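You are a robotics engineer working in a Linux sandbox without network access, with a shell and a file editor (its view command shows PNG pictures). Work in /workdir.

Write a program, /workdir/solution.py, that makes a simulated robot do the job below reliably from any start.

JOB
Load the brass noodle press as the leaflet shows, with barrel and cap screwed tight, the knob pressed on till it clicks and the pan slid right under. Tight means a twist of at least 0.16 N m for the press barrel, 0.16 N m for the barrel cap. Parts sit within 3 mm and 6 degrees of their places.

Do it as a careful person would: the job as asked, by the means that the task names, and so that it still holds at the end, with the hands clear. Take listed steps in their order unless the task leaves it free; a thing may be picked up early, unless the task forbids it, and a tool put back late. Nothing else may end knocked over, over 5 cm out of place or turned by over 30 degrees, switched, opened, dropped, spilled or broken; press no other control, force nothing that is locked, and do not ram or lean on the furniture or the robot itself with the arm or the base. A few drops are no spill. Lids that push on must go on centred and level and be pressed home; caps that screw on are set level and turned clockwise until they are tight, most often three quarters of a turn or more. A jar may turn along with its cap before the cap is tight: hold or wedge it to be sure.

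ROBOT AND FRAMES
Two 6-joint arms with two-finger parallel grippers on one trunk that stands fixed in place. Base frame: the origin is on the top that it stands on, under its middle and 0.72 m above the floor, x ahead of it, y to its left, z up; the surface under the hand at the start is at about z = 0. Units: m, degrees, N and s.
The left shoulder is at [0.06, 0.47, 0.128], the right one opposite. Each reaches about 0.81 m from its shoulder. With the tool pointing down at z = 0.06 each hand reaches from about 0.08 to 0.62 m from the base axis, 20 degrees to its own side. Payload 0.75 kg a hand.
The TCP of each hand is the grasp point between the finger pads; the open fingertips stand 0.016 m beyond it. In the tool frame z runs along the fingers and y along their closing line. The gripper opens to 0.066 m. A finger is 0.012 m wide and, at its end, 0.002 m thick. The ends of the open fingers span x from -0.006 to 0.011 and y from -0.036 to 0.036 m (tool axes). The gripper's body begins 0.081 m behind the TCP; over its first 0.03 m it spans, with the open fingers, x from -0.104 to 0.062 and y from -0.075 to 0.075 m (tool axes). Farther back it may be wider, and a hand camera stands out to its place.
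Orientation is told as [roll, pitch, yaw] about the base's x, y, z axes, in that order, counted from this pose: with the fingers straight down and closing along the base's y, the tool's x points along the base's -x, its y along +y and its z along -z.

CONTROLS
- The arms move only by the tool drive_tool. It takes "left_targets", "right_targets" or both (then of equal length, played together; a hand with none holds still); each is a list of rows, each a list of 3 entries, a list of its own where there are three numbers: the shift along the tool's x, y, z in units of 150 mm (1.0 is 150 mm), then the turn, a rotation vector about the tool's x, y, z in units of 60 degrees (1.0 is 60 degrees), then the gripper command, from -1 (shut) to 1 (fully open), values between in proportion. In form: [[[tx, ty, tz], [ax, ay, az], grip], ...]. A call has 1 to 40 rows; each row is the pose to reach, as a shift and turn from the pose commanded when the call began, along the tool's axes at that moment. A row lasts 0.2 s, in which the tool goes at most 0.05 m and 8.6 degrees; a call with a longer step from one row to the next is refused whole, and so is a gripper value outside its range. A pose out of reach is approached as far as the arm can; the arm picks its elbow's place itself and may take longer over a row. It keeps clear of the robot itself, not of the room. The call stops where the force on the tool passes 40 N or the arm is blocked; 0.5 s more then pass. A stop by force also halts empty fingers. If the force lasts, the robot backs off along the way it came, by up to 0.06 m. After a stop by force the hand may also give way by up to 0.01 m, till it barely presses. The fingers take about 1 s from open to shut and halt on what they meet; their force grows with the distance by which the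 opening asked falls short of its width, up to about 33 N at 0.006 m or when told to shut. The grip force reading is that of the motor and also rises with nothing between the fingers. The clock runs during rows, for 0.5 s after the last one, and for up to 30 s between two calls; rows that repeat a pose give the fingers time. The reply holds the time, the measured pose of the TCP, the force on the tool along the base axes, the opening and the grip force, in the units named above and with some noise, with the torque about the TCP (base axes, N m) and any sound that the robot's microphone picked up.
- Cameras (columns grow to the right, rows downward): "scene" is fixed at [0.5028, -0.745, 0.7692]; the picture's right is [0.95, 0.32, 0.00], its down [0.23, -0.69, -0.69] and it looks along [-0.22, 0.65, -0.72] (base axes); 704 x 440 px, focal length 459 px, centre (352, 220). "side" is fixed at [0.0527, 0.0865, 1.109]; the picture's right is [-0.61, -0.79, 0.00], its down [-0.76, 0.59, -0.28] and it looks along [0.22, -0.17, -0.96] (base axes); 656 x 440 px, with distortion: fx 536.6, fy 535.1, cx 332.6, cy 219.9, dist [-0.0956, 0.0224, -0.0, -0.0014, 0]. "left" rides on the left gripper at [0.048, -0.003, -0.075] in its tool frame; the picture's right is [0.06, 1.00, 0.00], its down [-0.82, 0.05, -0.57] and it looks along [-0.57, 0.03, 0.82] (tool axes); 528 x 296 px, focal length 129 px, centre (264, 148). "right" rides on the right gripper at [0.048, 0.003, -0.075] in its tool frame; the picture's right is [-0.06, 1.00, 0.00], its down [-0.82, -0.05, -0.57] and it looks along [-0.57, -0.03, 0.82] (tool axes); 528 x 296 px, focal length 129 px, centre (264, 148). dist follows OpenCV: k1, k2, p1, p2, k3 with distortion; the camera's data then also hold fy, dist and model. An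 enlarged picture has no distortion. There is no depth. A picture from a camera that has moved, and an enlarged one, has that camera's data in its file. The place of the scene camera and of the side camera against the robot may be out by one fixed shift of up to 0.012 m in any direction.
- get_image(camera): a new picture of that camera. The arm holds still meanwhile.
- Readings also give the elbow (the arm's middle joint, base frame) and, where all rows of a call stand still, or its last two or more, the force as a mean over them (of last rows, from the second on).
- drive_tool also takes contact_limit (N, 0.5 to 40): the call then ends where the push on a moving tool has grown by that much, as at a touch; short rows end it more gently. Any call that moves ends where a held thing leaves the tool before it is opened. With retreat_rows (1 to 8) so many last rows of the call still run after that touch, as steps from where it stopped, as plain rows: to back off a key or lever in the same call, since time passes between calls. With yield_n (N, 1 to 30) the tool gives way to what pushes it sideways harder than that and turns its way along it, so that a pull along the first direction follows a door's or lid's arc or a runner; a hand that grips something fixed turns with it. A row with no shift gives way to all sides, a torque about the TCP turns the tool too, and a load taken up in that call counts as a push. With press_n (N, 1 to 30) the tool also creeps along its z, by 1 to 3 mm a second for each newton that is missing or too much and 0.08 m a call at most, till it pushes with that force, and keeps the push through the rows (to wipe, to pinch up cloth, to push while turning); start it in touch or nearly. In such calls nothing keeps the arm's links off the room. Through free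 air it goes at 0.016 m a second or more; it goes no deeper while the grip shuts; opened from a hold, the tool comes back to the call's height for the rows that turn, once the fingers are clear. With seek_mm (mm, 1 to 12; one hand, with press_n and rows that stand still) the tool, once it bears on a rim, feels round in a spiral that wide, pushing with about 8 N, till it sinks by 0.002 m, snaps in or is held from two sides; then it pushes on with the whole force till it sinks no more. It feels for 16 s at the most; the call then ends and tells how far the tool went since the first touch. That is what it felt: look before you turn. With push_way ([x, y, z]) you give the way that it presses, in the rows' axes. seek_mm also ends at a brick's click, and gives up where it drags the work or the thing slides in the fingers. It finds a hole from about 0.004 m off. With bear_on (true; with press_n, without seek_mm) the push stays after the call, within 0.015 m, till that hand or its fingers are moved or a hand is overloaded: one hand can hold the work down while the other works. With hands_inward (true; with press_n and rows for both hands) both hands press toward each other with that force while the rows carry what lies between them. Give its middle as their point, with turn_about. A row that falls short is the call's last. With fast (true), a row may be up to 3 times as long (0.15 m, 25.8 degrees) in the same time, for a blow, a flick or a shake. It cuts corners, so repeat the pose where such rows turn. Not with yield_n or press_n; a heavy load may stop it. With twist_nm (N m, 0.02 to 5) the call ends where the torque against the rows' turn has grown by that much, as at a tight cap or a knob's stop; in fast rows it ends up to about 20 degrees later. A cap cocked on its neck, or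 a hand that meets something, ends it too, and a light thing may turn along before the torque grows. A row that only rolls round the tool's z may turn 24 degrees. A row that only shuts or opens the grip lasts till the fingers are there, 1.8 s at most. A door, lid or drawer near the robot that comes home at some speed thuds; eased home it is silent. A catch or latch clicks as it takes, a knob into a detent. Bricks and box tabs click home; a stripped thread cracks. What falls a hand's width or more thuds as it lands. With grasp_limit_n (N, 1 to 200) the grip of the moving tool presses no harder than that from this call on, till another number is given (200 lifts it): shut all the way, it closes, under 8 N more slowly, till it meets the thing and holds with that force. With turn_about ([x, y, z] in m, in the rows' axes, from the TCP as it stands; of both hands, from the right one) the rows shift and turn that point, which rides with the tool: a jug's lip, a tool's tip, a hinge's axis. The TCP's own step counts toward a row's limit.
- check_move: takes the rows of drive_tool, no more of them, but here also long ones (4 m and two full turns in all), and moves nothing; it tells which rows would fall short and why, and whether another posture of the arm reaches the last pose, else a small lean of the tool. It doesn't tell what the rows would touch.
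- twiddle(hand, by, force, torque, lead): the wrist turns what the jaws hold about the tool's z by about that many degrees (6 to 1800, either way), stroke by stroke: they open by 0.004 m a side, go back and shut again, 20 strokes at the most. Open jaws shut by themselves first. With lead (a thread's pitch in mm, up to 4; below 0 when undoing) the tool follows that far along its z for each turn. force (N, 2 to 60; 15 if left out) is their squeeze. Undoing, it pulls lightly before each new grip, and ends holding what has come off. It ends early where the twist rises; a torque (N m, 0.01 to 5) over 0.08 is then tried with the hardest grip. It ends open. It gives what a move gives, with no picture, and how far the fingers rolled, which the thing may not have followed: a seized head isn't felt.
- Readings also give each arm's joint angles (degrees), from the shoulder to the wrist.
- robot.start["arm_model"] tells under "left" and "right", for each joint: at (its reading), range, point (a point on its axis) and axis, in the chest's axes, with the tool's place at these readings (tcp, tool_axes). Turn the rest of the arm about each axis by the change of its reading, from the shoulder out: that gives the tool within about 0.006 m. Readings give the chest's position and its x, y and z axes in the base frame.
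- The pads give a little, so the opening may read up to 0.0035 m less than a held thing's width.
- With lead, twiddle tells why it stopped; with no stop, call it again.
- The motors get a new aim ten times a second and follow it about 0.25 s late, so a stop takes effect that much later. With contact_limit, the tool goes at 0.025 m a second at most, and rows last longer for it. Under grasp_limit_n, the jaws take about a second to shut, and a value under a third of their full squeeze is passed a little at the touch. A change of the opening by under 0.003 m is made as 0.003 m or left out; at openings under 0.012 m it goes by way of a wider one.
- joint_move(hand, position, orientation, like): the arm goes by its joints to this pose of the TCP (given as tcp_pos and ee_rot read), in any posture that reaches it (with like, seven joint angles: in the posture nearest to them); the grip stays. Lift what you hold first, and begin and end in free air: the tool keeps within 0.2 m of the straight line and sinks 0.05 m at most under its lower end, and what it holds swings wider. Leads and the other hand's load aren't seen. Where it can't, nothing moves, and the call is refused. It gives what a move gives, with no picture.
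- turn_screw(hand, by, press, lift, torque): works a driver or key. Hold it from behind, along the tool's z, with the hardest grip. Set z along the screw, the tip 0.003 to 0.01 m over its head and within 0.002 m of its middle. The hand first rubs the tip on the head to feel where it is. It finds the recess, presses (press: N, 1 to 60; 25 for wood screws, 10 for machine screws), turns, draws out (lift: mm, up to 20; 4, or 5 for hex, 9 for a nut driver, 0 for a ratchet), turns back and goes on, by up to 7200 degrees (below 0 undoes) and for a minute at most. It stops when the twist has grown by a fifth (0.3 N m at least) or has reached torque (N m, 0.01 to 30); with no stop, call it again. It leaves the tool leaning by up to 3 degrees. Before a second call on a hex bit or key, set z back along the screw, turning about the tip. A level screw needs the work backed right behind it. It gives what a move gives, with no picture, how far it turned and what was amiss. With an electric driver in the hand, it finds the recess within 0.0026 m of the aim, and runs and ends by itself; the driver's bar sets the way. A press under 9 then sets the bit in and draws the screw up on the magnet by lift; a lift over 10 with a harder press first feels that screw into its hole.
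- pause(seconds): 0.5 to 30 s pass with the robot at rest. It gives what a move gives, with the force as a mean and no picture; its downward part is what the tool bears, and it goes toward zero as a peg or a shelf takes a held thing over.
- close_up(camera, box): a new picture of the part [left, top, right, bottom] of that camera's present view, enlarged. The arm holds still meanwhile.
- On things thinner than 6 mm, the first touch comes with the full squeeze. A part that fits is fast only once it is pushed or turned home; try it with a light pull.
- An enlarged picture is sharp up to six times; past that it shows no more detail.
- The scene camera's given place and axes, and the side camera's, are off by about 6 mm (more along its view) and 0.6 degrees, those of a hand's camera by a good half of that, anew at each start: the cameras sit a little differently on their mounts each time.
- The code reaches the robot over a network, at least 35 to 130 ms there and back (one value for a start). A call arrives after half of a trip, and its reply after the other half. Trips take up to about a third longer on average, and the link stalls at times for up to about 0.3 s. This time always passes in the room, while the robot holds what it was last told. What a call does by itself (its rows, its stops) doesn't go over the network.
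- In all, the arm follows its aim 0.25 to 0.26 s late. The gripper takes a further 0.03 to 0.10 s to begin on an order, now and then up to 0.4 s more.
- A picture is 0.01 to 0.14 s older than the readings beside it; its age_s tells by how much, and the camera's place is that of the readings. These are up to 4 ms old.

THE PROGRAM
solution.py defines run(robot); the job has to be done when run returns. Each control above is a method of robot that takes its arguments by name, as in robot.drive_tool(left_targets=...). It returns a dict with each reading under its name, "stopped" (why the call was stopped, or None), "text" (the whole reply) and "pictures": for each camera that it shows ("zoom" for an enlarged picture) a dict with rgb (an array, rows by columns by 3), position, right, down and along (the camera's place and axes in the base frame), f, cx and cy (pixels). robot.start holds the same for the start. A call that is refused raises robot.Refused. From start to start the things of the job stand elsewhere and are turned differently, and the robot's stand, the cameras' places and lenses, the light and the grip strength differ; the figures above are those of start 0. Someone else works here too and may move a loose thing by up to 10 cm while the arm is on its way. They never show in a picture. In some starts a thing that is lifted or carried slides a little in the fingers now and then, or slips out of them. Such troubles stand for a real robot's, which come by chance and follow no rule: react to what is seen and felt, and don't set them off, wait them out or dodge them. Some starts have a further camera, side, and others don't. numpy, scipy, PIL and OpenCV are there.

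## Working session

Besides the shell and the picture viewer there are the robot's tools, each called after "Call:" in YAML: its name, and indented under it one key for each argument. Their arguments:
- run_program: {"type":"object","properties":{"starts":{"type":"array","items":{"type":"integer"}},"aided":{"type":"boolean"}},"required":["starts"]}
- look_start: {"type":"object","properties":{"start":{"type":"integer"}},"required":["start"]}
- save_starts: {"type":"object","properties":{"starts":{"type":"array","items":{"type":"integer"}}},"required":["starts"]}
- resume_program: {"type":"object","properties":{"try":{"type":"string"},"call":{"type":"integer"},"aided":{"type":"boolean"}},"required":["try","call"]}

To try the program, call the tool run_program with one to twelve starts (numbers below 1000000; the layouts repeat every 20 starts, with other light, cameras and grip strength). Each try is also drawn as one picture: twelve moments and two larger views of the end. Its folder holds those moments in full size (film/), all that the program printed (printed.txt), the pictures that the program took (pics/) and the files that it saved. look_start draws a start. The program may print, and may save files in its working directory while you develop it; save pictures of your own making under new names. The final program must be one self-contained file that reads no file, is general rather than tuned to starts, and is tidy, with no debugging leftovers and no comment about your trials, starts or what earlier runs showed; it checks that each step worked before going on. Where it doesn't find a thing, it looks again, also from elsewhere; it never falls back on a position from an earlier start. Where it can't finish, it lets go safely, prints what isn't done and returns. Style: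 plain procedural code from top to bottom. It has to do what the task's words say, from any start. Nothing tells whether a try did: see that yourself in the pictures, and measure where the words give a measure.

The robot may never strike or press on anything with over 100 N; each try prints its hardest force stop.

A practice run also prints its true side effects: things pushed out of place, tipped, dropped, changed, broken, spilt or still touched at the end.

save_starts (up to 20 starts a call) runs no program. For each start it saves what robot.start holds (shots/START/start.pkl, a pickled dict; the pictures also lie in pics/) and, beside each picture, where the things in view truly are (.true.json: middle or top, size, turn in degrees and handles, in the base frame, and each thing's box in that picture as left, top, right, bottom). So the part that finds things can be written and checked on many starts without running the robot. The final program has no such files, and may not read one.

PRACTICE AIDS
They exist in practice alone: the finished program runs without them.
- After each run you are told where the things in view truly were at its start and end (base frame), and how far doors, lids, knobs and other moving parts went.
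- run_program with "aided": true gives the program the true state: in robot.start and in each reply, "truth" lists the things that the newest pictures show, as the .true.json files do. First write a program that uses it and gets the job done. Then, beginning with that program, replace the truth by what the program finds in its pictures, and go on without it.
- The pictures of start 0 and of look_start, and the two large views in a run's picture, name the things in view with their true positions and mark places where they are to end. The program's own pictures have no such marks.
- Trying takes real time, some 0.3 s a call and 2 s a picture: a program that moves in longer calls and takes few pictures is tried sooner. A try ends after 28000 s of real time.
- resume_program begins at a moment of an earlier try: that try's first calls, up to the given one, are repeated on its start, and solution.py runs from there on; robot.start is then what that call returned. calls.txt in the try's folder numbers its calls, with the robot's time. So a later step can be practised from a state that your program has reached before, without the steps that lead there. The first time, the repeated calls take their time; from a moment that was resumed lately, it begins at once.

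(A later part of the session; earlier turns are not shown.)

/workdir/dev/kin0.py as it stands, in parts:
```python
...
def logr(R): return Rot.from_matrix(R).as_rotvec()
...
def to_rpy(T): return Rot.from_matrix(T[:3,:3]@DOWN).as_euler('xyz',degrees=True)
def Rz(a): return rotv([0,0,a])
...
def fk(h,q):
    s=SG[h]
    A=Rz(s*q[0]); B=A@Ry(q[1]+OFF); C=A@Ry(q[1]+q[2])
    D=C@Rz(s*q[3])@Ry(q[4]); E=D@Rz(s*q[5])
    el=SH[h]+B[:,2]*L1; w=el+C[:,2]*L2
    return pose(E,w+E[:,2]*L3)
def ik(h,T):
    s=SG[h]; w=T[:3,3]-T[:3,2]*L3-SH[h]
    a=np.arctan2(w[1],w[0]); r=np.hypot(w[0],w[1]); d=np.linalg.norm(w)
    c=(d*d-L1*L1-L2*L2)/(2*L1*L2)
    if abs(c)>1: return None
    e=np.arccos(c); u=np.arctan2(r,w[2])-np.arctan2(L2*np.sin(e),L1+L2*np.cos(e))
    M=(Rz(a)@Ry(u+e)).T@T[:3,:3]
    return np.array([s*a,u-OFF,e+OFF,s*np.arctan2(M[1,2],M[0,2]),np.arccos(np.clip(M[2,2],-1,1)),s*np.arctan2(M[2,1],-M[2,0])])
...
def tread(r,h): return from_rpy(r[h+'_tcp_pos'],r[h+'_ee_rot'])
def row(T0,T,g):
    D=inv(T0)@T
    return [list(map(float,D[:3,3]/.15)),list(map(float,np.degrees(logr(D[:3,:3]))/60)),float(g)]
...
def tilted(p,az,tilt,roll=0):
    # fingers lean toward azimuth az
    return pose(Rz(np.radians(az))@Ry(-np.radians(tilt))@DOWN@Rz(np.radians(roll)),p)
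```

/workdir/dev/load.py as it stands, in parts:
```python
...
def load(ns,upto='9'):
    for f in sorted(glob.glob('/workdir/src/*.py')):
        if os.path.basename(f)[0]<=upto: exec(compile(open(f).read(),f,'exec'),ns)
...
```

```bash
cd /workdir && cat > dev/t3.py <<'EOF'
import sys,pickle
sys.path.insert(0,'/workdir/dev')
from kin0 import *
np.set_printoptions(precision=2,suppress=True,linewidth=200,floatmode='fixed',sign=' ')
for run in ('005_start2',):
  log=pickle.load(open(f'runs/{run}/log.pkl','rb'))
  for h in ('left',):
    prev=None
    for e in log:
        if e['h']==h and e['tag'] in('move','pause'):
            q=ik(h,tread(e['r'],h)); c=e['Q'][h]
            if prev is not None: print(e['tag'][:1],np.degrees(q).round(0).astype(int),'dq',np.degrees(q-prev),'lag',np.degrees(c-q))
            prev=q
EOF
python3 dev/t3.py
```

```text
m [ 70  26  61  -9  82 104] dq [-1.30 -0.02  7.29  9.02 -5.43  8.60] lag [ 0.04 -0.92 -0.71  0.10  0.40  0.12]
m [ 57  21  73   4  80 -59] dq [ -12.89   -5.76   12.07   13.15   -1.72 -162.80] lag [-0.14 -1.80 -0.23  0.35  0.02 -0.48]
m [ 72   1 109 -37  39  42] dq [ 15.21 -19.26  35.96 -40.94 -41.16 100.20] lag [-0.10 -1.51 -0.15  0.24 -0.25 -0.23]
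m [ 51  16  72  17  77 -66] dq [ -21.41   15.01  -37.05   54.30   38.37 -107.08] lag [-0.13 -0.11 -1.23  0.42  0.51 -0.26]
m [ 58  29  61   0  89  13] dq [  6.95  13.18 -11.48 -17.28  11.79  78.15] lag [-0.02 -0.47 -0.65 -0.13 -0.01  0.08]
m [ 55  15  81  15  64 -75] dq [ -2.92 -14.19  19.95  14.51 -25.41 -88.11] lag [-0.10 -1.85 -0.15  0.30 -0.21 -0.33]
m [ 65  22  60  -4  93 -27] dq [ 10.16   7.03 -20.82 -18.47  29.66  47.99] lag [ 0.16 -0.42 -0.58 -0.06 -0.00  0.18]
m [ 67  28  48  -3  96 -18] dq [  1.99   5.81 -12.03   0.45   2.43   9.32] lag [ 0.19  0.15 -1.69  0.13  0.61  0.35]
m [ 53   8 104  20  33 -61] dq [-14.35 -19.87  55.83  23.61 -62.96 -42.78] lag [-0.04 -1.81  0.19  0.30 -0.50 -0.09]
m [ 54   7 106  41  36 -32] dq [ 1.18 -1.06  2.59 21.00  3.04 29.43] lag [ 0.05 -1.57 -0.00  0.40  0.08 -0.27]
m [ 69  24  69 -18  69 -32] dq [ 15.39  16.65 -37.68 -59.54  33.39  -0.43] lag [ 0.09 -0.48 -0.57 -0.11 -0.00  0.14]
m [63 30 56  2 91 -3] dq [ -6.56   6.08 -12.92  20.56  21.86  29.02] lag [-0.13 -0.38 -0.65  0.11 -0.01  0.13]
m [ 60  20  64   2  90  78] dq [-3.36 -9.97  8.55 -0.22 -1.40 80.63] lag [-0.21 -1.90  0.22 -0.10 -0.44  0.18]
m [65 20 75 -1 67  4] dq [  5.72  -0.28  10.48  -3.40 -22.15 -73.68] lag [ 0.07 -1.37  0.01  0.10 -0.54 -0.37]
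m [66 20 75 -1 68  4] dq [ 0.41 -0.05  0.07  0.55  0.14 -0.20] lag [ 0.16 -0.83 -0.56  0.05 -0.19  0.33]
m [ 66  20  75   0  68   4] dq [ 0.51  0.00 -0.00  0.47  0.26  0.40] lag [ 0.15 -0.33 -1.06  0.08  0.05  0.43]
m [ 67  20  74   0  68   5] dq [ 0.50  0.35 -0.57  0.48  0.47  0.40] lag [ 0.16 -0.18 -0.99  0.10  0.08  0.53]
m [ 67  20  74   0  68   6] dq [ 0.71  0.28 -0.16  0.25  0.13  1.17] lag [-0.05  0.04 -1.32  0.35  0.45 -0.14]
m [ 68  21  73   1  69   6] dq [ 0.26  0.78 -0.98  0.69  0.91  0.23] lag [ 0.19 -0.24 -0.84  0.15  0.04  0.13]
m [ 68  21  73   1  70   7] dq [ 0.73  0.43 -0.29  0.33  0.18  0.70] lag [-0.05 -0.18 -1.06  0.32  0.36 -0.07]
m [ 68  22  72   1  70   6] dq [-0.52  0.22 -0.39  0.01  0.09 -0.41] lag [-0.03 -0.90 -0.17 -0.18 -0.22 -0.16]
m [ 67  22  73   1  69   6] dq [-0.46 -0.03  0.66 -0.52 -0.75 -0.28] lag [-0.06 -1.37 -0.33 -0.16  0.03 -0.38]
m [ 67  22  74   0  68   5] dq [-0.48 -0.04  0.53 -0.62 -0.49 -0.91] lag [-0.09 -1.83 -0.36 -0.05  0.02  0.04]
m [ 66  21  74   0  68   5] dq [-0.55 -0.16 -0.05 -0.36  0.05 -0.49] lag [-0.04 -2.18  0.20 -0.19 -0.53  0.03]
m [66 21 74 -1 68  4] dq [-0.37 -0.77  0.73 -0.61 -0.81 -0.14] lag [-0.17 -1.91 -0.03 -0.08 -0.22 -0.33]
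m [65 20 75 -1 67  4] dq [-0.60 -0.31  0.21 -0.26 -0.18 -0.47] lag [-0.08 -2.10  0.26 -0.32 -0.55 -0.36]
m [65 20 75 -2 67  4] dq [-0.27 -0.53  0.46 -0.94 -0.47 -0.18] lag [-0.31 -2.07  0.30  0.12 -0.57 -0.68]
m [64 19 76 -2 66  3] dq [-0.85 -0.67  0.72 -0.20 -0.87 -1.28] lag [ 0.04 -1.90  0.08 -0.18 -0.21  0.10]
m [64 19 76 -2 66  3] dq [ 0.09 -0.02  0.01  0.16  0.21  0.11] lag [ 0.21 -1.62 -0.18 -0.10 -0.17  0.24]
m [65 19 76 -2 66  3] dq [ 0.44 -0.02 -0.02  0.17  0.05  0.34] lag [ 0.02 -1.35 -0.40 -0.02  0.03  0.15]
m [65 19 76 -2 66  3] dq [ 0.35  0.01  0.02 -0.05 -0.02  0.44] lag [-0.08 -1.11 -0.68  0.28  0.31 -0.04]
m [65 19 76 -1 67  3] dq [ 0.04 -0.06  0.00  0.44  0.33 -0.14] lag [ 0.13 -0.80 -0.93  0.09  0.22  0.34]
m [65 19 75 -1 67  3] dq [ 0.22  0.02 -0.28  0.33  0.34  0.17] lag [ 0.16 -0.57 -0.90  0.00  0.13  0.43]
m [66 19 75 -1 67  4] dq [ 0.36  0.02 -0.05 -0.05  0.03  0.46] lag [ 0.04 -0.34 -1.10  0.31  0.35  0.22]
m [66 19 75 -1 68  4] dq [ 0.09  0.10 -0.38  0.54  0.44  0.45] lag [ 0.20 -0.19 -0.97  0.02  0.16  0.02]
m [ 66  20  75   0  68   5] dq [ 0.39  0.43 -0.48  0.16  0.53  0.22] lag [ 0.06 -0.38 -0.74  0.10 -0.12  0.05]
m [ 66  20  74   0  68   5] dq [ 0.13  0.27 -0.30  0.52  0.19  0.22] lag [ 0.19 -0.39 -0.69 -0.17 -0.05  0.08]
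m [ 67  20  74   0  68   5] dq [ 0.41  0.04 -0.06 -0.10  0.02  0.33] lag [ 0.03 -0.18 -0.88  0.18  0.18  0.01]
p [ 67  20  74   0  68   5] dq [ 0.00  0.02 -0.01 -0.00 -0.01  0.01] lag [ 0.03 -0.20 -0.87  0.18  0.18  0.00]
p [ 67  20  74   0  68   5] dq [ 0.00  0.00  0.03  0.00 -0.04 -0.00] lag [ 0.03 -0.20 -0.90  0.18  0.22  0.00]
m [  5 -20  97   0 103   5] dq [-61.87 -39.87  22.96  -0.01  35.09   0.02] lag [-0.20 -1.01  0.19 -0.06  0.22 -0.42]
```

```bash
cd /workdir && cat > solution.py <<'EOF'
import sys,pickle,time
sys.path.insert(0,'/workdir/dev')
from kin0 import *
np.set_printoptions(precision=2,suppress=True,linewidth=200,floatmode='fixed',sign=' ')
def run(robot):
    h='right'; log=[]
    T=tilted([0.3,0.45,0.3],0,0); robot.joint_move(hand='left',position=list(T[:3,3]),orientation=list(to_rpy(T)))
    T=tilted([0.3,-0.02,0.2],60,20); r=robot.joint_move(hand=h,position=list(T[:3,3]),orientation=list(to_rpy(T)))
    c=ik(h,T); q0=ik(h,tread(r,h)); c0=c.copy()
    def go(cs,tag):
        nonlocal c
        T0=fk(h,c); r=robot.drive_tool(right_targets=[row(T0,fk(h,k),1) for k in cs]); c=cs[-1].copy()
        q=ik(h,tread(r,h)); log.append((tag,c.copy(),q,r['right_ft_force'],r['right_moment']))
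        return q
    s=np.radians([1,1,-1,1,1,1])
    q=go([c+s*k for k in(1,2,3)],'pre')
    for k in range(22): q=go([c+s*.06],'fine')
    for k in range(10): q=go([c+s*.05*i for i in range(1,7)],'slow')
    for j in (0,3,4,2,1):
        e=np.eye(6)[j]
        for k in range(8): q=go([c+s*e*.1],'only%d'%j)
    pickle.dump(log,open('log.pkl','wb'))
EOF
```

```text
(no output)
```

Call:
run_program:
  starts: [2]
  aided: true

```text
start 2: the program ran to its end; ended at 70 s after 75 calls; force stops 0; side effects: none; picture: runs/009_start2/film.png
truly, at the start (base frame, m): die cup middle [0.16, 0.015, 0.009], turned -82.0 degrees; pandan dough middle [0.336, 0.281, 0.023], turned 105.0 degrees; piston middle [0.132, -0.195, 0.044], turned 1.0 degrees; catch pan middle [0.414, -0.344, 0.02], turned 8.0 degrees; press barrel middle [0.321, 0.177, 0.026], turned 78.0 degrees; barrel cap middle [0.217, -0.149, 0.009], turned -159.0 degrees; push knob middle [0.334, -0.193, 0.016], turned 24.0 degrees; leaflet middle [0.565, 0.0, 0.133], turned -91.0 degrees; flat dough saucer middle [0.24, 0.3, 0.003], turned -90.0 degrees
truly, at the end (base frame, m): die cup middle [0.16, 0.015, 0.009], turned -82.0 degrees; pandan dough middle [0.336, 0.281, 0.023], turned 105.0 degrees; piston middle [0.132, -0.195, 0.044], turned 1.0 degrees; catch pan middle [0.414, -0.344, 0.02], turned 8.0 degrees; press barrel middle [0.321, 0.177, 0.026], turned 78.0 degrees; barrel cap middle [0.217, -0.149, 0.009], turned -159.0 degrees; push knob middle [0.334, -0.193, 0.016], turned 24.0 degrees; flat dough saucer middle [0.24, 0.3, 0.003], turned -90.0 degrees; leaflet middle [0.565, 0.0, 0.133], turned -91.0 degrees; colander middle [0.62, 0.44, 0.063],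 turned -82.0 degrees
```

```bash
cd /workdir && cat > dev/t3.py <<'EOF'
import sys,pickle
import numpy as np
np.set_printoptions(precision=2,suppress=True,linewidth=200,floatmode='fixed',sign=' ')
log=pickle.load(open(sys.argv[1],'rb')); prev=log[0][2]
for tag,c,q,f,m in log:
    print(tag,'dq',np.degrees(q-prev),'lag',np.degrees(c-q),np.round(f).astype(int),m[2]); prev=q
EOF
python3 dev/t3.py runs/009_start2/log.pkl
```

```text
pre dq [ 0.00  0.00  0.00  0.00  0.00  0.00] lag [ 0.24 -0.40 -0.82 -0.10  0.02  0.28] [-4 -9 -2] -0.01
fine dq [ 0.20  0.03 -0.06 -0.06  0.03  0.21] lag [ 0.10 -0.37 -0.82  0.01  0.06  0.13] [-1 -4  1] 0.0
fine dq [-0.04  0.01 -0.02  0.12 -0.01 -0.07] lag [ 0.19 -0.32 -0.86 -0.04  0.12  0.26] [-1 -5 -1] 0.0
fine dq [ 0.02  0.02  0.03 -0.03 -0.05  0.12] lag [ 0.24 -0.28 -0.95  0.05  0.23  0.20] [-2 -6 -2] 0.0
fine dq [ 0.19 -0.02  0.01 -0.03  0.01  0.10] lag [ 0.11 -0.20 -1.01  0.14  0.29  0.16] [-2 -3 -1] 0.03
fine dq [ 0.04  0.09 -0.12 -0.03  0.12  0.15] lag [ 0.13 -0.23 -0.96  0.23  0.23  0.07] [-2 -4  0] 0.0
fine dq [ 0.02  0.18 -0.01  0.15  0.32 -0.00] lag [ 0.17 -0.35 -1.00  0.13 -0.03  0.13] [-4 -8 -3] 0.0
fine dq [ 0.08  0.07 -0.06  0.05 -0.03  0.16] lag [ 0.14 -0.36 -1.01  0.14  0.05  0.03] [-3 -8 -2] -0.02
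fine dq [ 0.01  0.02 -0.05 -0.00  0.03  0.01] lag [ 0.20 -0.31 -1.02  0.20  0.08  0.09] [-3 -7 -2] 0.0
fine dq [ 0.18  0.01  0.05 -0.05 -0.06  0.19] lag [ 0.08 -0.26 -1.13  0.31  0.21 -0.04] [-3 -6 -2] 0.01
fine dq [ 0.01  0.02 -0.05 -0.00  0.03  0.01] lag [ 0.13 -0.22 -1.14  0.37  0.24  0.01] [-4 -7 -2] 0.0
fine dq [ 0.01  0.09 -0.13  0.50  0.08 -0.04] lag [ 0.18 -0.25 -1.07 -0.07  0.21  0.12] [-2 -4 -1] -0.01
fine dq [ 0.00  0.00  0.00  0.00  0.00  0.00] lag [ 0.24 -0.19 -1.13 -0.01  0.27  0.18] [-2 -4  0] 0.02
fine dq [ 0.09 -0.02  0.04 -0.05 -0.04  0.20] lag [ 0.21 -0.11 -1.23  0.10  0.37  0.04] [-3 -6 -2] 0.02
fine dq [ 0.12  0.05 -0.05 -0.03  0.00  0.13] lag [ 0.15 -0.10 -1.24  0.19  0.43 -0.03] [-2 -4 -1] 0.02
fine dq [ 0.03  0.20 -0.06  0.13  0.15  0.00] lag [ 0.18 -0.24 -1.23  0.12  0.34  0.03] [-3 -8 -3] -0.02
fine dq [ 0.02  0.26 -0.45  0.09  0.37  0.11] lag [ 0.22 -0.45 -0.84  0.09  0.03 -0.03] [-2 -7 -3] 0.03
fine dq [ 0.02  0.03 -0.05 -0.01  0.02  0.02] lag [ 0.26 -0.42 -0.85  0.16  0.07  0.01] [-3 -6 -1] 0.01
fine dq [ 0.20  0.05 -0.12 -0.06  0.06  0.22] lag [ 0.11 -0.41 -0.79  0.27  0.08 -0.15] [-2 -4 -1] 0.01
fine dq [ 0.06  0.00 -0.01 -0.01 -0.00  0.06] lag [ 0.12 -0.35 -0.85  0.35  0.14 -0.15] [-2 -6 -1] 0.02
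fine dq [ 0.11 -0.01 -0.02  0.08  0.01  0.08] lag [ 0.07 -0.29 -0.88  0.33  0.19 -0.17] [-1 -3  0] 0.01
fine dq [ 0.07 -0.00  0.02 -0.02 -0.02  0.07] lag [ 0.06 -0.22 -0.97  0.41  0.27 -0.18] [-2 -4 -1] 0.04
fine dq [-0.00  0.27 -0.01  0.76  0.08 -0.51] lag [ 0.13 -0.44 -1.02 -0.29  0.25  0.39] [-1 -4  0] 0.0
slow dq [ 0.26  0.05 -0.08 -0.02 -0.00  0.46] lag [ 0.16 -0.18 -1.23  0.03  0.55  0.23] [-3 -5 -2] 0.02
slow dq [ 0.38  0.39 -0.49  0.07  0.55  0.40] lag [ 0.08 -0.28 -1.04  0.26  0.30  0.13] [-2 -4  0] -0.01
slow dq [ 0.09  0.24 -0.04  0.62  0.20  0.13] lag [ 0.29 -0.21 -1.30 -0.06  0.40  0.30] [-3 -7 -3] 0.02
slow dq [ 0.28  0.54 -0.74  0.05  0.64  0.52] lag [ 0.31 -0.45 -0.86  0.19  0.06  0.07] [-4 -9 -3] 0.0
slow dq [ 0.39  0.07 -0.05  0.46 -0.02  0.16] lag [ 0.22 -0.23 -1.11  0.02  0.38  0.21] [-2 -5 -1] 0.01
slow dq [ 0.38  0.38 -0.43 -0.04  0.50  0.55] lag [ 0.13 -0.30 -0.98  0.36  0.17 -0.03] [-2 -5  0] 0.01
slow dq [ 0.27  0.32 -0.18  0.58  0.02  0.22] lag [ 0.16 -0.33 -1.10  0.08  0.45  0.05] [-3 -9 -3] -0.01
slow dq [ 0.29  0.52 -0.72  0.19  0.77  0.04] lag [ 0.17 -0.55 -0.69  0.19 -0.02  0.31] [-2 -3 -1] -0.02
slow dq [ 0.19  0.20 -0.03  0.40  0.12  0.31] lag [ 0.28 -0.45 -0.95  0.09  0.16  0.30] [-3 -8 -3] 0.01
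slow dq [ 0.41  0.23 -0.23  0.36  0.08  0.34] lag [ 0.17 -0.39 -1.03  0.03  0.38  0.26] [-4 -9 -2] 0.0
only0 dq [ 0.02  0.20 -0.20  0.03  0.28  0.15] lag [ 0.25 -0.58 -0.83  0.01  0.11  0.11] [-1 -6 -2] -0.02
only0 dq [ 0.12 -0.09  0.08 -0.03 -0.01  0.13] lag [ 0.23 -0.49 -0.92  0.03  0.12 -0.02] [-3 -8 -3] -0.01
only0 dq [ 0.12  0.06 -0.08 -0.02  0.01  0.12] lag [ 0.21 -0.56 -0.84  0.06  0.11 -0.14] [-2 -6 -2] -0.01
only0 dq [ 0.14  0.02 -0.08  0.03  0.17 -0.04] lag [ 0.17 -0.58 -0.75  0.03 -0.05 -0.09] [-2 -8 -3] 0.0
only0 dq [ 0.01 -0.05  0.08 -0.02 -0.12 -0.00] lag [ 0.26 -0.53 -0.83  0.05  0.07 -0.09] [-3 -7 -3] -0.05
only0 dq [ 0.20  0.06 -0.10 -0.00  0.04  0.00] lag [ 0.16 -0.59 -0.73  0.05  0.03 -0.10] [-3 -6 -2] -0.02
only0 dq [ 0.02  0.03 -0.11 -0.01  0.07  0.03] lag [ 0.24 -0.62 -0.63  0.05 -0.04 -0.12] [-3 -8 -2] -0.04
only0 dq [ 0.15 -0.00  0.01  0.03  0.09 -0.04] lag [ 0.19 -0.61 -0.64  0.03 -0.14 -0.08] [-3 -8 -3] -0.03
only3 dq [ 0.00  0.02 -0.05 -0.00  0.03  0.01] lag [ 0.19 -0.63 -0.59  0.13 -0.17 -0.09] [-2 -8 -3] -0.04
only3 dq [ 0.05  0.02 -0.05  0.01  0.04 -0.05] lag [ 0.14 -0.65 -0.54  0.22 -0.20 -0.04] [ 0 -3 -1] -0.01
only3 dq [-0.02  0.01 -0.01  0.27 -0.16 -0.00] lag [ 0.16 -0.66 -0.53  0.05 -0.05 -0.03] [ 0  1  1] 0.04
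only3 dq [-0.01  0.01 -0.01  0.10 -0.02 -0.04] lag [ 0.17 -0.67 -0.52  0.04 -0.03  0.00] [ 0  0  0] 0.05
only3 dq [ 0.00  0.00  0.02  0.00 -0.02 -0.00] lag [ 0.17 -0.68 -0.53  0.14 -0.01  0.01] [-1  0  1] 0.06
only3 dq [ 0.00  0.00  0.00  0.00  0.00  0.00] lag [ 0.17 -0.68 -0.53  0.24 -0.01  0.01] [ 0 -2  0] 0.03
only3 dq [ 0.05 -0.01  0.03  0.28 -0.09  0.07] lag [ 0.13 -0.66 -0.57  0.06  0.08 -0.06] [-1 -1  1] 0.04
only3 dq [ 0.01 -0.01  0.03 -0.00 -0.02  0.01] lag [ 0.11 -0.66 -0.60  0.17  0.10 -0.07] [ 0  0  0] 0.03
only4 dq [-0.01  0.01 -0.03 -0.02 -0.08 -0.02] lag [ 0.13 -0.67 -0.57  0.18  0.28 -0.05] [ 1  3  2] -0.01
only4 dq [ 0.01 -0.01  0.03 -0.00 -0.02  0.01] lag [ 0.12 -0.66 -0.60  0.18  0.41 -0.06] [ 1  3  1] -0.02
only4 dq [-0.04 -0.03  0.11  0.24  0.34 -0.34] lag [ 0.15 -0.63 -0.71 -0.06  0.17  0.28] [-1 -3 -1] 0.0
only4 dq [ 0.01 -0.01  0.01 -0.00 -0.01  0.01] lag [ 0.14 -0.62 -0.72 -0.06  0.28  0.27] [-1 -4 -1] -0.01
only4 dq [ 0.00  0.02 -0.03 -0.00  0.01  0.01] lag [ 0.14 -0.64 -0.69 -0.06  0.37  0.26] [ 1  3  1] -0.04
only4 dq [-0.00 -0.02  0.05  0.00 -0.03 -0.01] lag [ 0.14 -0.62 -0.74 -0.06  0.50  0.27] [ 1  3  1] -0.01
only4 dq [ 0.00  0.07 -0.10  0.02  0.13  0.02] lag [ 0.14 -0.69 -0.64 -0.07  0.47  0.25] [ 1  2  2] -0.03
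only4 dq [ 0.01 -0.02 -0.01  0.06  0.42  0.06] lag [ 0.13 -0.67 -0.63 -0.14  0.15  0.19] [-2 -4 -2] -0.01
only2 dq [ 0.00  0.02 -0.05 -0.00  0.03  0.01] lag [ 0.13 -0.69 -0.68 -0.14  0.12  0.18] [-1 -4 -1] -0.01
only2 dq [-0.01 -0.04  0.01  0.04  0.14 -0.10] lag [ 0.14 -0.65 -0.79 -0.17 -0.02  0.28] [-2 -4 -2] -0.01
only2 dq [ 0.01  0.02 -0.01 -0.14 -0.18  0.01] lag [ 0.13 -0.67 -0.88 -0.04  0.16  0.27] [-1 -4 -1] -0.05
only2 dq [ 0.00  0.02 -0.05 -0.00  0.03  0.01] lag [ 0.13 -0.69 -0.93 -0.03  0.13  0.26] [-2 -6 -2] -0.01
only2 dq [ 0.02 -0.01 -0.29 -0.05  0.10  0.04] lag [ 0.10 -0.68 -0.73  0.01  0.03  0.23] [-3 -8 -3] 0.0
only2 dq [-0.05  0.10 -0.40  0.08  0.19 -0.04] lag [ 0.15 -0.78 -0.44 -0.07 -0.16  0.27] [-4 -8 -3] -0.01
only2 dq [ 0.04  0.05 -0.07 -0.16 -0.26  0.03] lag [ 0.11 -0.82 -0.47  0.09  0.10  0.24] [ 2  3  2] 0.0
only2 dq [-0.01  0.01 -0.01  0.00  0.01 -0.01] lag [ 0.12 -0.83 -0.55  0.09  0.09  0.25] [-1 -1 -1] -0.01
only1 dq [ 0.00  0.00  0.02  0.00 -0.02 -0.00] lag [ 0.12 -0.73 -0.57  0.09  0.11  0.25] [ 0  0  0] 0.02
only1 dq [ 0.02 -0.04  0.08 -0.04 -0.15  0.11] lag [ 0.10 -0.59 -0.65  0.13  0.26  0.14] [ 1  1  2] 0.02
only1 dq [ 0.00  0.00  0.02  0.00 -0.02 -0.00] lag [ 0.10 -0.49 -0.67  0.13  0.27  0.14] [-1 -4 -1] -0.04
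only1 dq [ 0.01  0.24 -0.13  0.09  0.29 -0.06] lag [ 0.09 -0.63 -0.54  0.04 -0.01  0.21] [-3 -8 -2] 0.02
only1 dq [ 0.00  0.00  0.00  0.00  0.00  0.00] lag [ 0.09 -0.53 -0.54  0.04 -0.01  0.21] [-2 -5 -2] 0.01
only1 dq [ 0.00  0.02  0.00 -0.00 -0.02  0.00] lag [ 0.09 -0.46 -0.54  0.04  0.01  0.20] [-2 -6 -2] -0.02
only1 dq [ 0.01 -0.01  0.02 -0.04 -0.12  0.09] lag [ 0.08 -0.35 -0.56  0.07  0.14  0.11] [ 0  1  2] 0.02
only1 dq [-0.01  0.04  0.04  0.11 -0.10 -0.04] lag [ 0.09 -0.29 -0.60 -0.03  0.23  0.15] [-2 -2  2] -0.02
```

```bash
cd /workdir && cat > dev/t3.py <<'EOF'
import sys,pickle
sys.path.insert(0,'/workdir/dev')
from kin0 import *
np.set_printoptions(precision=1,suppress=True,linewidth=200,floatmode='fixed',sign=' ')
log=pickle.load(open(sys.argv[1],'rb')); prev=log[0]
for e in log:
    tag,c,q,f,m=e; A=Rz(q[0]).T; C,Q=fk('right',c),fk('right',q)
    print(tag,'dcmd',A@(C-fk('right',prev[1]))[:3,3]*1000,'dread',A@(Q-fk('right',prev[2]))[:3,3]*1000,'lag',A@(C-Q)[:3,3]*1000,'rot',10*np.degrees(A@logr(C[:3,:3]@Q[:3,:3].T))); prev=e
EOF
python3 dev/t3.py runs/009_start2/log.pkl; python3 - <<'EOF'
import pickle,numpy as np
log=pickle.load(open('/workdir/runs/009_start2/log.pkl','rb')); print(np.degrees(log[0][2]))
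EOF
```

```text
pre dcmd [ 0.0  0.0  0.0] dread [ 0.0  0.0  0.0] lag [ 2.4  1.8  8.6] rot [ -0.2 -11.8  -0.2]
fine dcmd [ 0.1  0.7 -0.2] dread [ 0.1  1.6  0.1] lag [ 2.4  0.9  8.3] rot [  0.5 -11.2  -0.2]
fine dcmd [ 0.1  0.7 -0.2] dread [ 0.1  0.0 -0.0] lag [ 2.3  1.6  8.1] rot [  0.3 -10.5  -0.5]
fine dcmd [ 0.1  0.7 -0.2] dread [ 0.1  0.0 -0.3] lag [ 2.3  2.3  8.2] rot [ 1.1 -9.8  0.5]
fine dcmd [ 0.1  0.7 -0.2] dread [-0.1  1.6  0.1] lag [ 2.5  1.4  7.8] rot [ 1.8 -9.2 -0.4]
fine dcmd [ 0.1  0.7 -0.2] dread [ 0.1  0.3 -0.2] lag [ 2.4  1.9  7.8] rot [ 2.5 -9.6  0.6]
fine dcmd [ 0.1  0.7 -0.2] dread [-0.9  0.7 -1.8] lag [ 3.4  1.9  9.4] rot [  1.7 -13.8   0.3]
fine dcmd [ 0.1  0.7 -0.2] dread [ 0.3  0.9 -0.2] lag [ 3.1  1.7  9.4] rot [  1.5 -13.1   1.1]
fine dcmd [ 0.1  0.7 -0.2] dread [ 0.1  0.0  0.1] lag [ 3.1  2.4  9.1] rot [  2.3 -12.5   1.1]
fine dcmd [ 0.1  0.7 -0.2] dread [ 0.0  1.4 -0.3] lag [ 3.1  1.7  9.2] rot [  3.0 -11.8   1.1]
fine dcmd [ 0.1  0.7 -0.2] dread [ 0.1  0.0  0.1] lag [ 3.1  2.4  8.8] rot [  3.8 -11.2   1.1]
fine dcmd [ 0.1  0.7 -0.2] dread [ 0.3  1.8 -0.0] lag [ 2.9  1.4  8.6] rot [ -0.4 -11.0   0.8]
fine dcmd [ 0.1  0.7 -0.2] dread [ 0.0  0.0  0.0] lag [ 2.9  2.1  8.4] rot [  0.4 -10.4   0.8]
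fine dcmd [ 0.1  0.7 -0.2] dread [-0.1  0.6 -0.1] lag [ 3.1  2.3  8.3] rot [ 1.1 -9.7  1.9]
fine dcmd [ 0.1  0.7 -0.2] dread [ 0.2  1.0 -0.1] lag [ 2.9  2.0  8.2] rot [ 1.9 -9.1  1.9]
fine dcmd [ 0.1  0.7 -0.2] dread [-0.1  0.7 -1.5] lag [ 3.1  2.0  9.5] rot [  1.3 -11.3   1.7]
fine dcmd [ 0.1  0.7 -0.2] dread [ 0.6  0.5  0.1] lag [ 2.5  2.3  9.2] rot [  0.8 -12.6   2.4]
fine dcmd [ 0.1  0.7 -0.2] dread [ 0.1  0.2 -0.0] lag [ 2.4  2.8  8.9] rot [  1.6 -11.9   2.4]
fine dcmd [ 0.1  0.7 -0.2] dread [ 0.3  1.6  0.2] lag [ 2.2  1.9  8.5] rot [  2.3 -11.3   2.5]
fine dcmd [ 0.1  0.7 -0.2] dread [ 0.0  0.4  0.0] lag [ 2.2  2.2  8.3] rot [  3.1 -10.7   2.5]
fine dcmd [ 0.1  0.7 -0.2] dread [ 0.0  1.2  0.2] lag [ 2.3  1.7  7.9] rot [ 2.9 -9.9  2.3]
fine dcmd [ 0.1  0.7 -0.2] dread [-0.0  0.5 -0.1] lag [ 2.4  1.9  7.8] rot [ 3.6 -9.3  2.3]
fine dcmd [ 0.1  0.7 -0.2] dread [-0.0  2.5 -2.3] lag [ 2.4  0.2  9.9] rot [ -1.9 -11.8  -2.2]
slow dcmd [ 0.3  3.7 -1.1] dread [ 0.3  2.3  0.1] lag [ 2.4  1.6  8.7] rot [ 0.9 -8.5 -0.3]
slow dcmd [ 0.3  3.7 -1.1] dread [ 0.2  3.7 -1.0] lag [ 2.5  1.6  8.6] rot [  2.9 -10.1  -0.4]
slow dcmd [ 0.3  3.7 -1.1] dread [-0.3  2.9 -1.9] lag [ 3.1  2.4  9.5] rot [  0.1 -10.9   0.4]
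slow dcmd [ 0.2  3.7 -1.1] dread [ 0.9  2.8 -0.9] lag [ 2.5  3.4  9.3] rot [  2.1 -12.5   2.3]
slow dcmd [ 0.2  3.7 -1.1] dread [ 0.2  5.1 -0.2] lag [ 2.5  2.1  8.5] rot [ 0.8 -9.5  0.4]
slow dcmd [ 0.2  3.7 -1.0] dread [ 0.1  3.4 -1.2] lag [ 2.7  2.4  8.6] rot [  3.6 -11.1   1.6]
slow dcmd [ 0.2  3.7 -1.0] dread [ 0.7  4.4 -1.7] lag [ 2.2  1.8  9.3] rot [ 0.9 -9.8  1.6]
slow dcmd [ 0.2  3.7 -1.0] dread [ 0.3  3.3 -0.9] lag [ 2.1  2.2  9.1] rot [  2.5 -12.2  -1.4]
slow dcmd [ 0.2  3.7 -1.0] dread [-0.2  3.0 -1.6] lag [ 2.5  2.9  9.7] rot [  1.6 -12.1   0.1]
slow dcmd [ 0.2  3.8 -1.0] dread [ 0.6  4.9 -0.7] lag [ 2.1  1.7  9.4] rot [  0.9 -10.0  -0.4]
only0 dcmd [-0.0  0.9  0.0] dread [-0.1  0.3 -0.8] lag [  2.2   2.3  10.2] rot [  0.3 -13.0   1.6]
only0 dcmd [-0.0  0.9 -0.0] dread [-0.4  1.0  0.3] lag [ 2.5  2.2  9.9] rot [  0.3 -13.0   2.6]
only0 dcmd [-0.0  0.9  0.0] dread [ 0.3  1.0 -0.1] lag [  2.2   2.1  10.0] rot [  0.3 -13.0   3.6]
only0 dcmd [-0.0  0.9  0.0] dread [-0.3  1.4  0.2] lag [ 2.5  1.6  9.8] rot [  0.1 -14.0   2.6]
only0 dcmd [-0.0  0.9  0.0] dread [ 0.1  0.0  0.1] lag [ 2.3  2.5  9.7] rot [  0.3 -13.0   3.6]
only0 dcmd [-0.0  0.9  0.0] dread [ 0.2  1.8  0.0] lag [ 2.1  1.6  9.7] rot [  0.3 -13.0   2.6]
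only0 dcmd [-0.0  0.9  0.0] dread [ 0.2  0.2  0.3] lag [ 1.9  2.4  9.4] rot [  0.3 -13.0   3.6]
only0 dcmd [-0.0  0.9  0.0] dread [-0.4  1.4 -0.1] lag [ 2.3  1.8  9.5] rot [  0.1 -14.0   2.6]
only3 dcmd [ 0.0  0.3  0.0] dread [ 0.1  0.0  0.1] lag [ 2.2  2.1  9.4] rot [  1.1 -14.0   2.5]
only3 dcmd [ 0.0  0.3  0.0] dread [ 0.1  0.4  0.1] lag [ 2.1  2.0  9.3] rot [  2.1 -14.0   1.5]
only3 dcmd [ 0.0  0.3  0.0] dread [ 0.6  0.7  0.2] lag [ 1.5  1.6  9.2] rot [  0.4 -12.4   1.9]
only3 dcmd [ 0.0  0.3  0.0] dread [ 0.1  0.3  0.0] lag [ 1.4  1.7  9.2] rot [  0.4 -12.2   1.6]
only3 dcmd [ 0.0  0.3  0.0] dread [-0.0  0.0 -0.1] lag [ 1.4  2.0  9.4] rot [  1.4 -12.2   1.6]
only3 dcmd [ 0.0  0.3  0.0] dread [ 0.0  0.0  0.0] lag [ 1.4  2.4  9.4] rot [  2.4 -12.2   1.5]
only3 dcmd [ 0.0  0.3  0.0] dread [ 0.2  1.3  0.1] lag [ 1.3  1.4  9.3] rot [  0.5 -11.6   1.9]
only3 dcmd [ 0.0  0.3  0.0] dread [-0.0  0.1 -0.1] lag [ 1.3  1.6  9.5] rot [  1.5 -11.6   1.9]
only4 dcmd [-0.3  0.0 -0.1] dread [ 0.4 -0.2  0.1] lag [ 0.6  1.8  9.3] rot [ 1.7 -9.6  2.0]
only4 dcmd [-0.3  0.0 -0.1] dread [-0.0  0.1 -0.1] lag [ 0.3  1.7  9.3] rot [ 1.7 -8.6  2.1]
only4 dcmd [-0.3  0.0 -0.1] dread [-1.6  0.5 -0.5] lag [ 1.5  1.2  9.8] rot [  0.0 -11.4  -0.9]
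only4 dcmd [-0.3  0.0 -0.1] dread [-0.0  0.1 -0.0] lag [ 1.2  1.1  9.7] rot [  0.0 -10.4  -0.8]
only4 dcmd [-0.3  0.0 -0.1] dread [ 0.1  0.0 -0.0] lag [ 0.7  1.1  9.6] rot [ 0.0 -9.4 -0.7]
only4 dcmd [-0.3  0.0 -0.1] dread [-0.1 -0.0 -0.1] lag [ 0.5  1.2  9.6] rot [ 0.0 -8.4 -0.5]
only4 dcmd [-0.3  0.0 -0.1] dread [-0.0  0.1 -0.1] lag [ 0.2  1.1  9.7] rot [-0.2 -8.4 -0.4]
only4 dcmd [-0.3  0.0 -0.1] dread [-1.4  0.3  0.0] lag [ 1.3  0.7  9.6] rot [ -1.0 -11.3  -0.3]
only2 dcmd [ 0.4  0.0  0.6] dread [ 0.1  0.0  0.1] lag [  1.5   0.7  10.1] rot [ -1.0 -12.3  -0.3]
only2 dcmd [ 0.4  0.0  0.6] dread [-0.5  0.0  0.2] lag [  2.4   0.7  10.5] rot [ -1.1 -14.3  -1.3]
only2 dcmd [ 0.4  0.0  0.6] dread [ 0.7 -0.4 -0.0] lag [  2.1   1.1  11.1] rot [  0.2 -13.5  -1.1]
only2 dcmd [ 0.4  0.0  0.6] dread [ 0.1  0.0  0.1] lag [  2.4   1.0  11.6] rot [  0.2 -14.5  -1.1]
only2 dcmd [ 0.4  0.0  0.6] dread [ 0.7  0.0  1.7] lag [  2.0   1.0  10.5] rot [  0.6 -13.6  -1.1]
only2 dcmd [ 0.4  0.0  0.6] dread [ 0.9 -0.1  1.4] lag [ 1.4  1.1  9.7] rot [ -0.1 -13.4  -1.3]
only2 dcmd [ 0.4  0.0  0.6] dread [ 1.1 -0.2  0.1] lag [  0.7   1.3  10.2] rot [  1.4 -11.6  -1.1]
only2 dcmd [ 0.4  0.0  0.6] dread [ 0.0 -0.1  0.0] lag [  1.0   1.4  10.8] rot [  1.4 -12.6  -1.1]
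only1 dcmd [ 0.1  0.0 -0.9] dread [-0.0 -0.0 -0.1] lag [  1.1   1.4  10.0] rot [  1.4 -11.6  -1.1]
only1 dcmd [ 0.1  0.0 -0.9] dread [ 0.2  0.1 -0.0] lag [ 1.0  1.4  9.1] rot [ 1.6 -9.7 -0.1]
only1 dcmd [ 0.1  0.0 -0.9] dread [ 0.0  0.0 -0.1] lag [ 1.0  1.4  8.3] rot [ 1.6 -8.7 -0.1]
only1 dcmd [ 0.1  0.0 -0.9] dread [-0.4  0.4 -1.6] lag [ 1.5  1.0  9.0] rot [  0.8 -11.6  -1.1]
only1 dcmd [ 0.1  0.0 -0.9] dread [ 0.0  0.0  0.0] lag [ 1.6  1.0  8.0] rot [  0.8 -10.6  -1.1]
only1 dcmd [ 0.1  0.0 -0.9] dread [ 0.1  0.0 -0.2] lag [ 1.5  0.9  7.3] rot [ 0.8 -9.6 -1.1]
only1 dcmd [ 0.1  0.0 -0.9] dread [ 0.3 -0.1  0.0] lag [ 1.3  1.0  6.4] rot [ 1.0 -7.6 -0.1]
only1 dcmd [ 0.1  0.0 -0.9] dread [ 0.2  0.3 -0.5] lag [ 1.1  0.7  6.0] rot [ 0.0 -6.4 -0.3]
[64.98766742 19.72564574 73.62497186  2.28233244 70.85822785  5.12089453]
```

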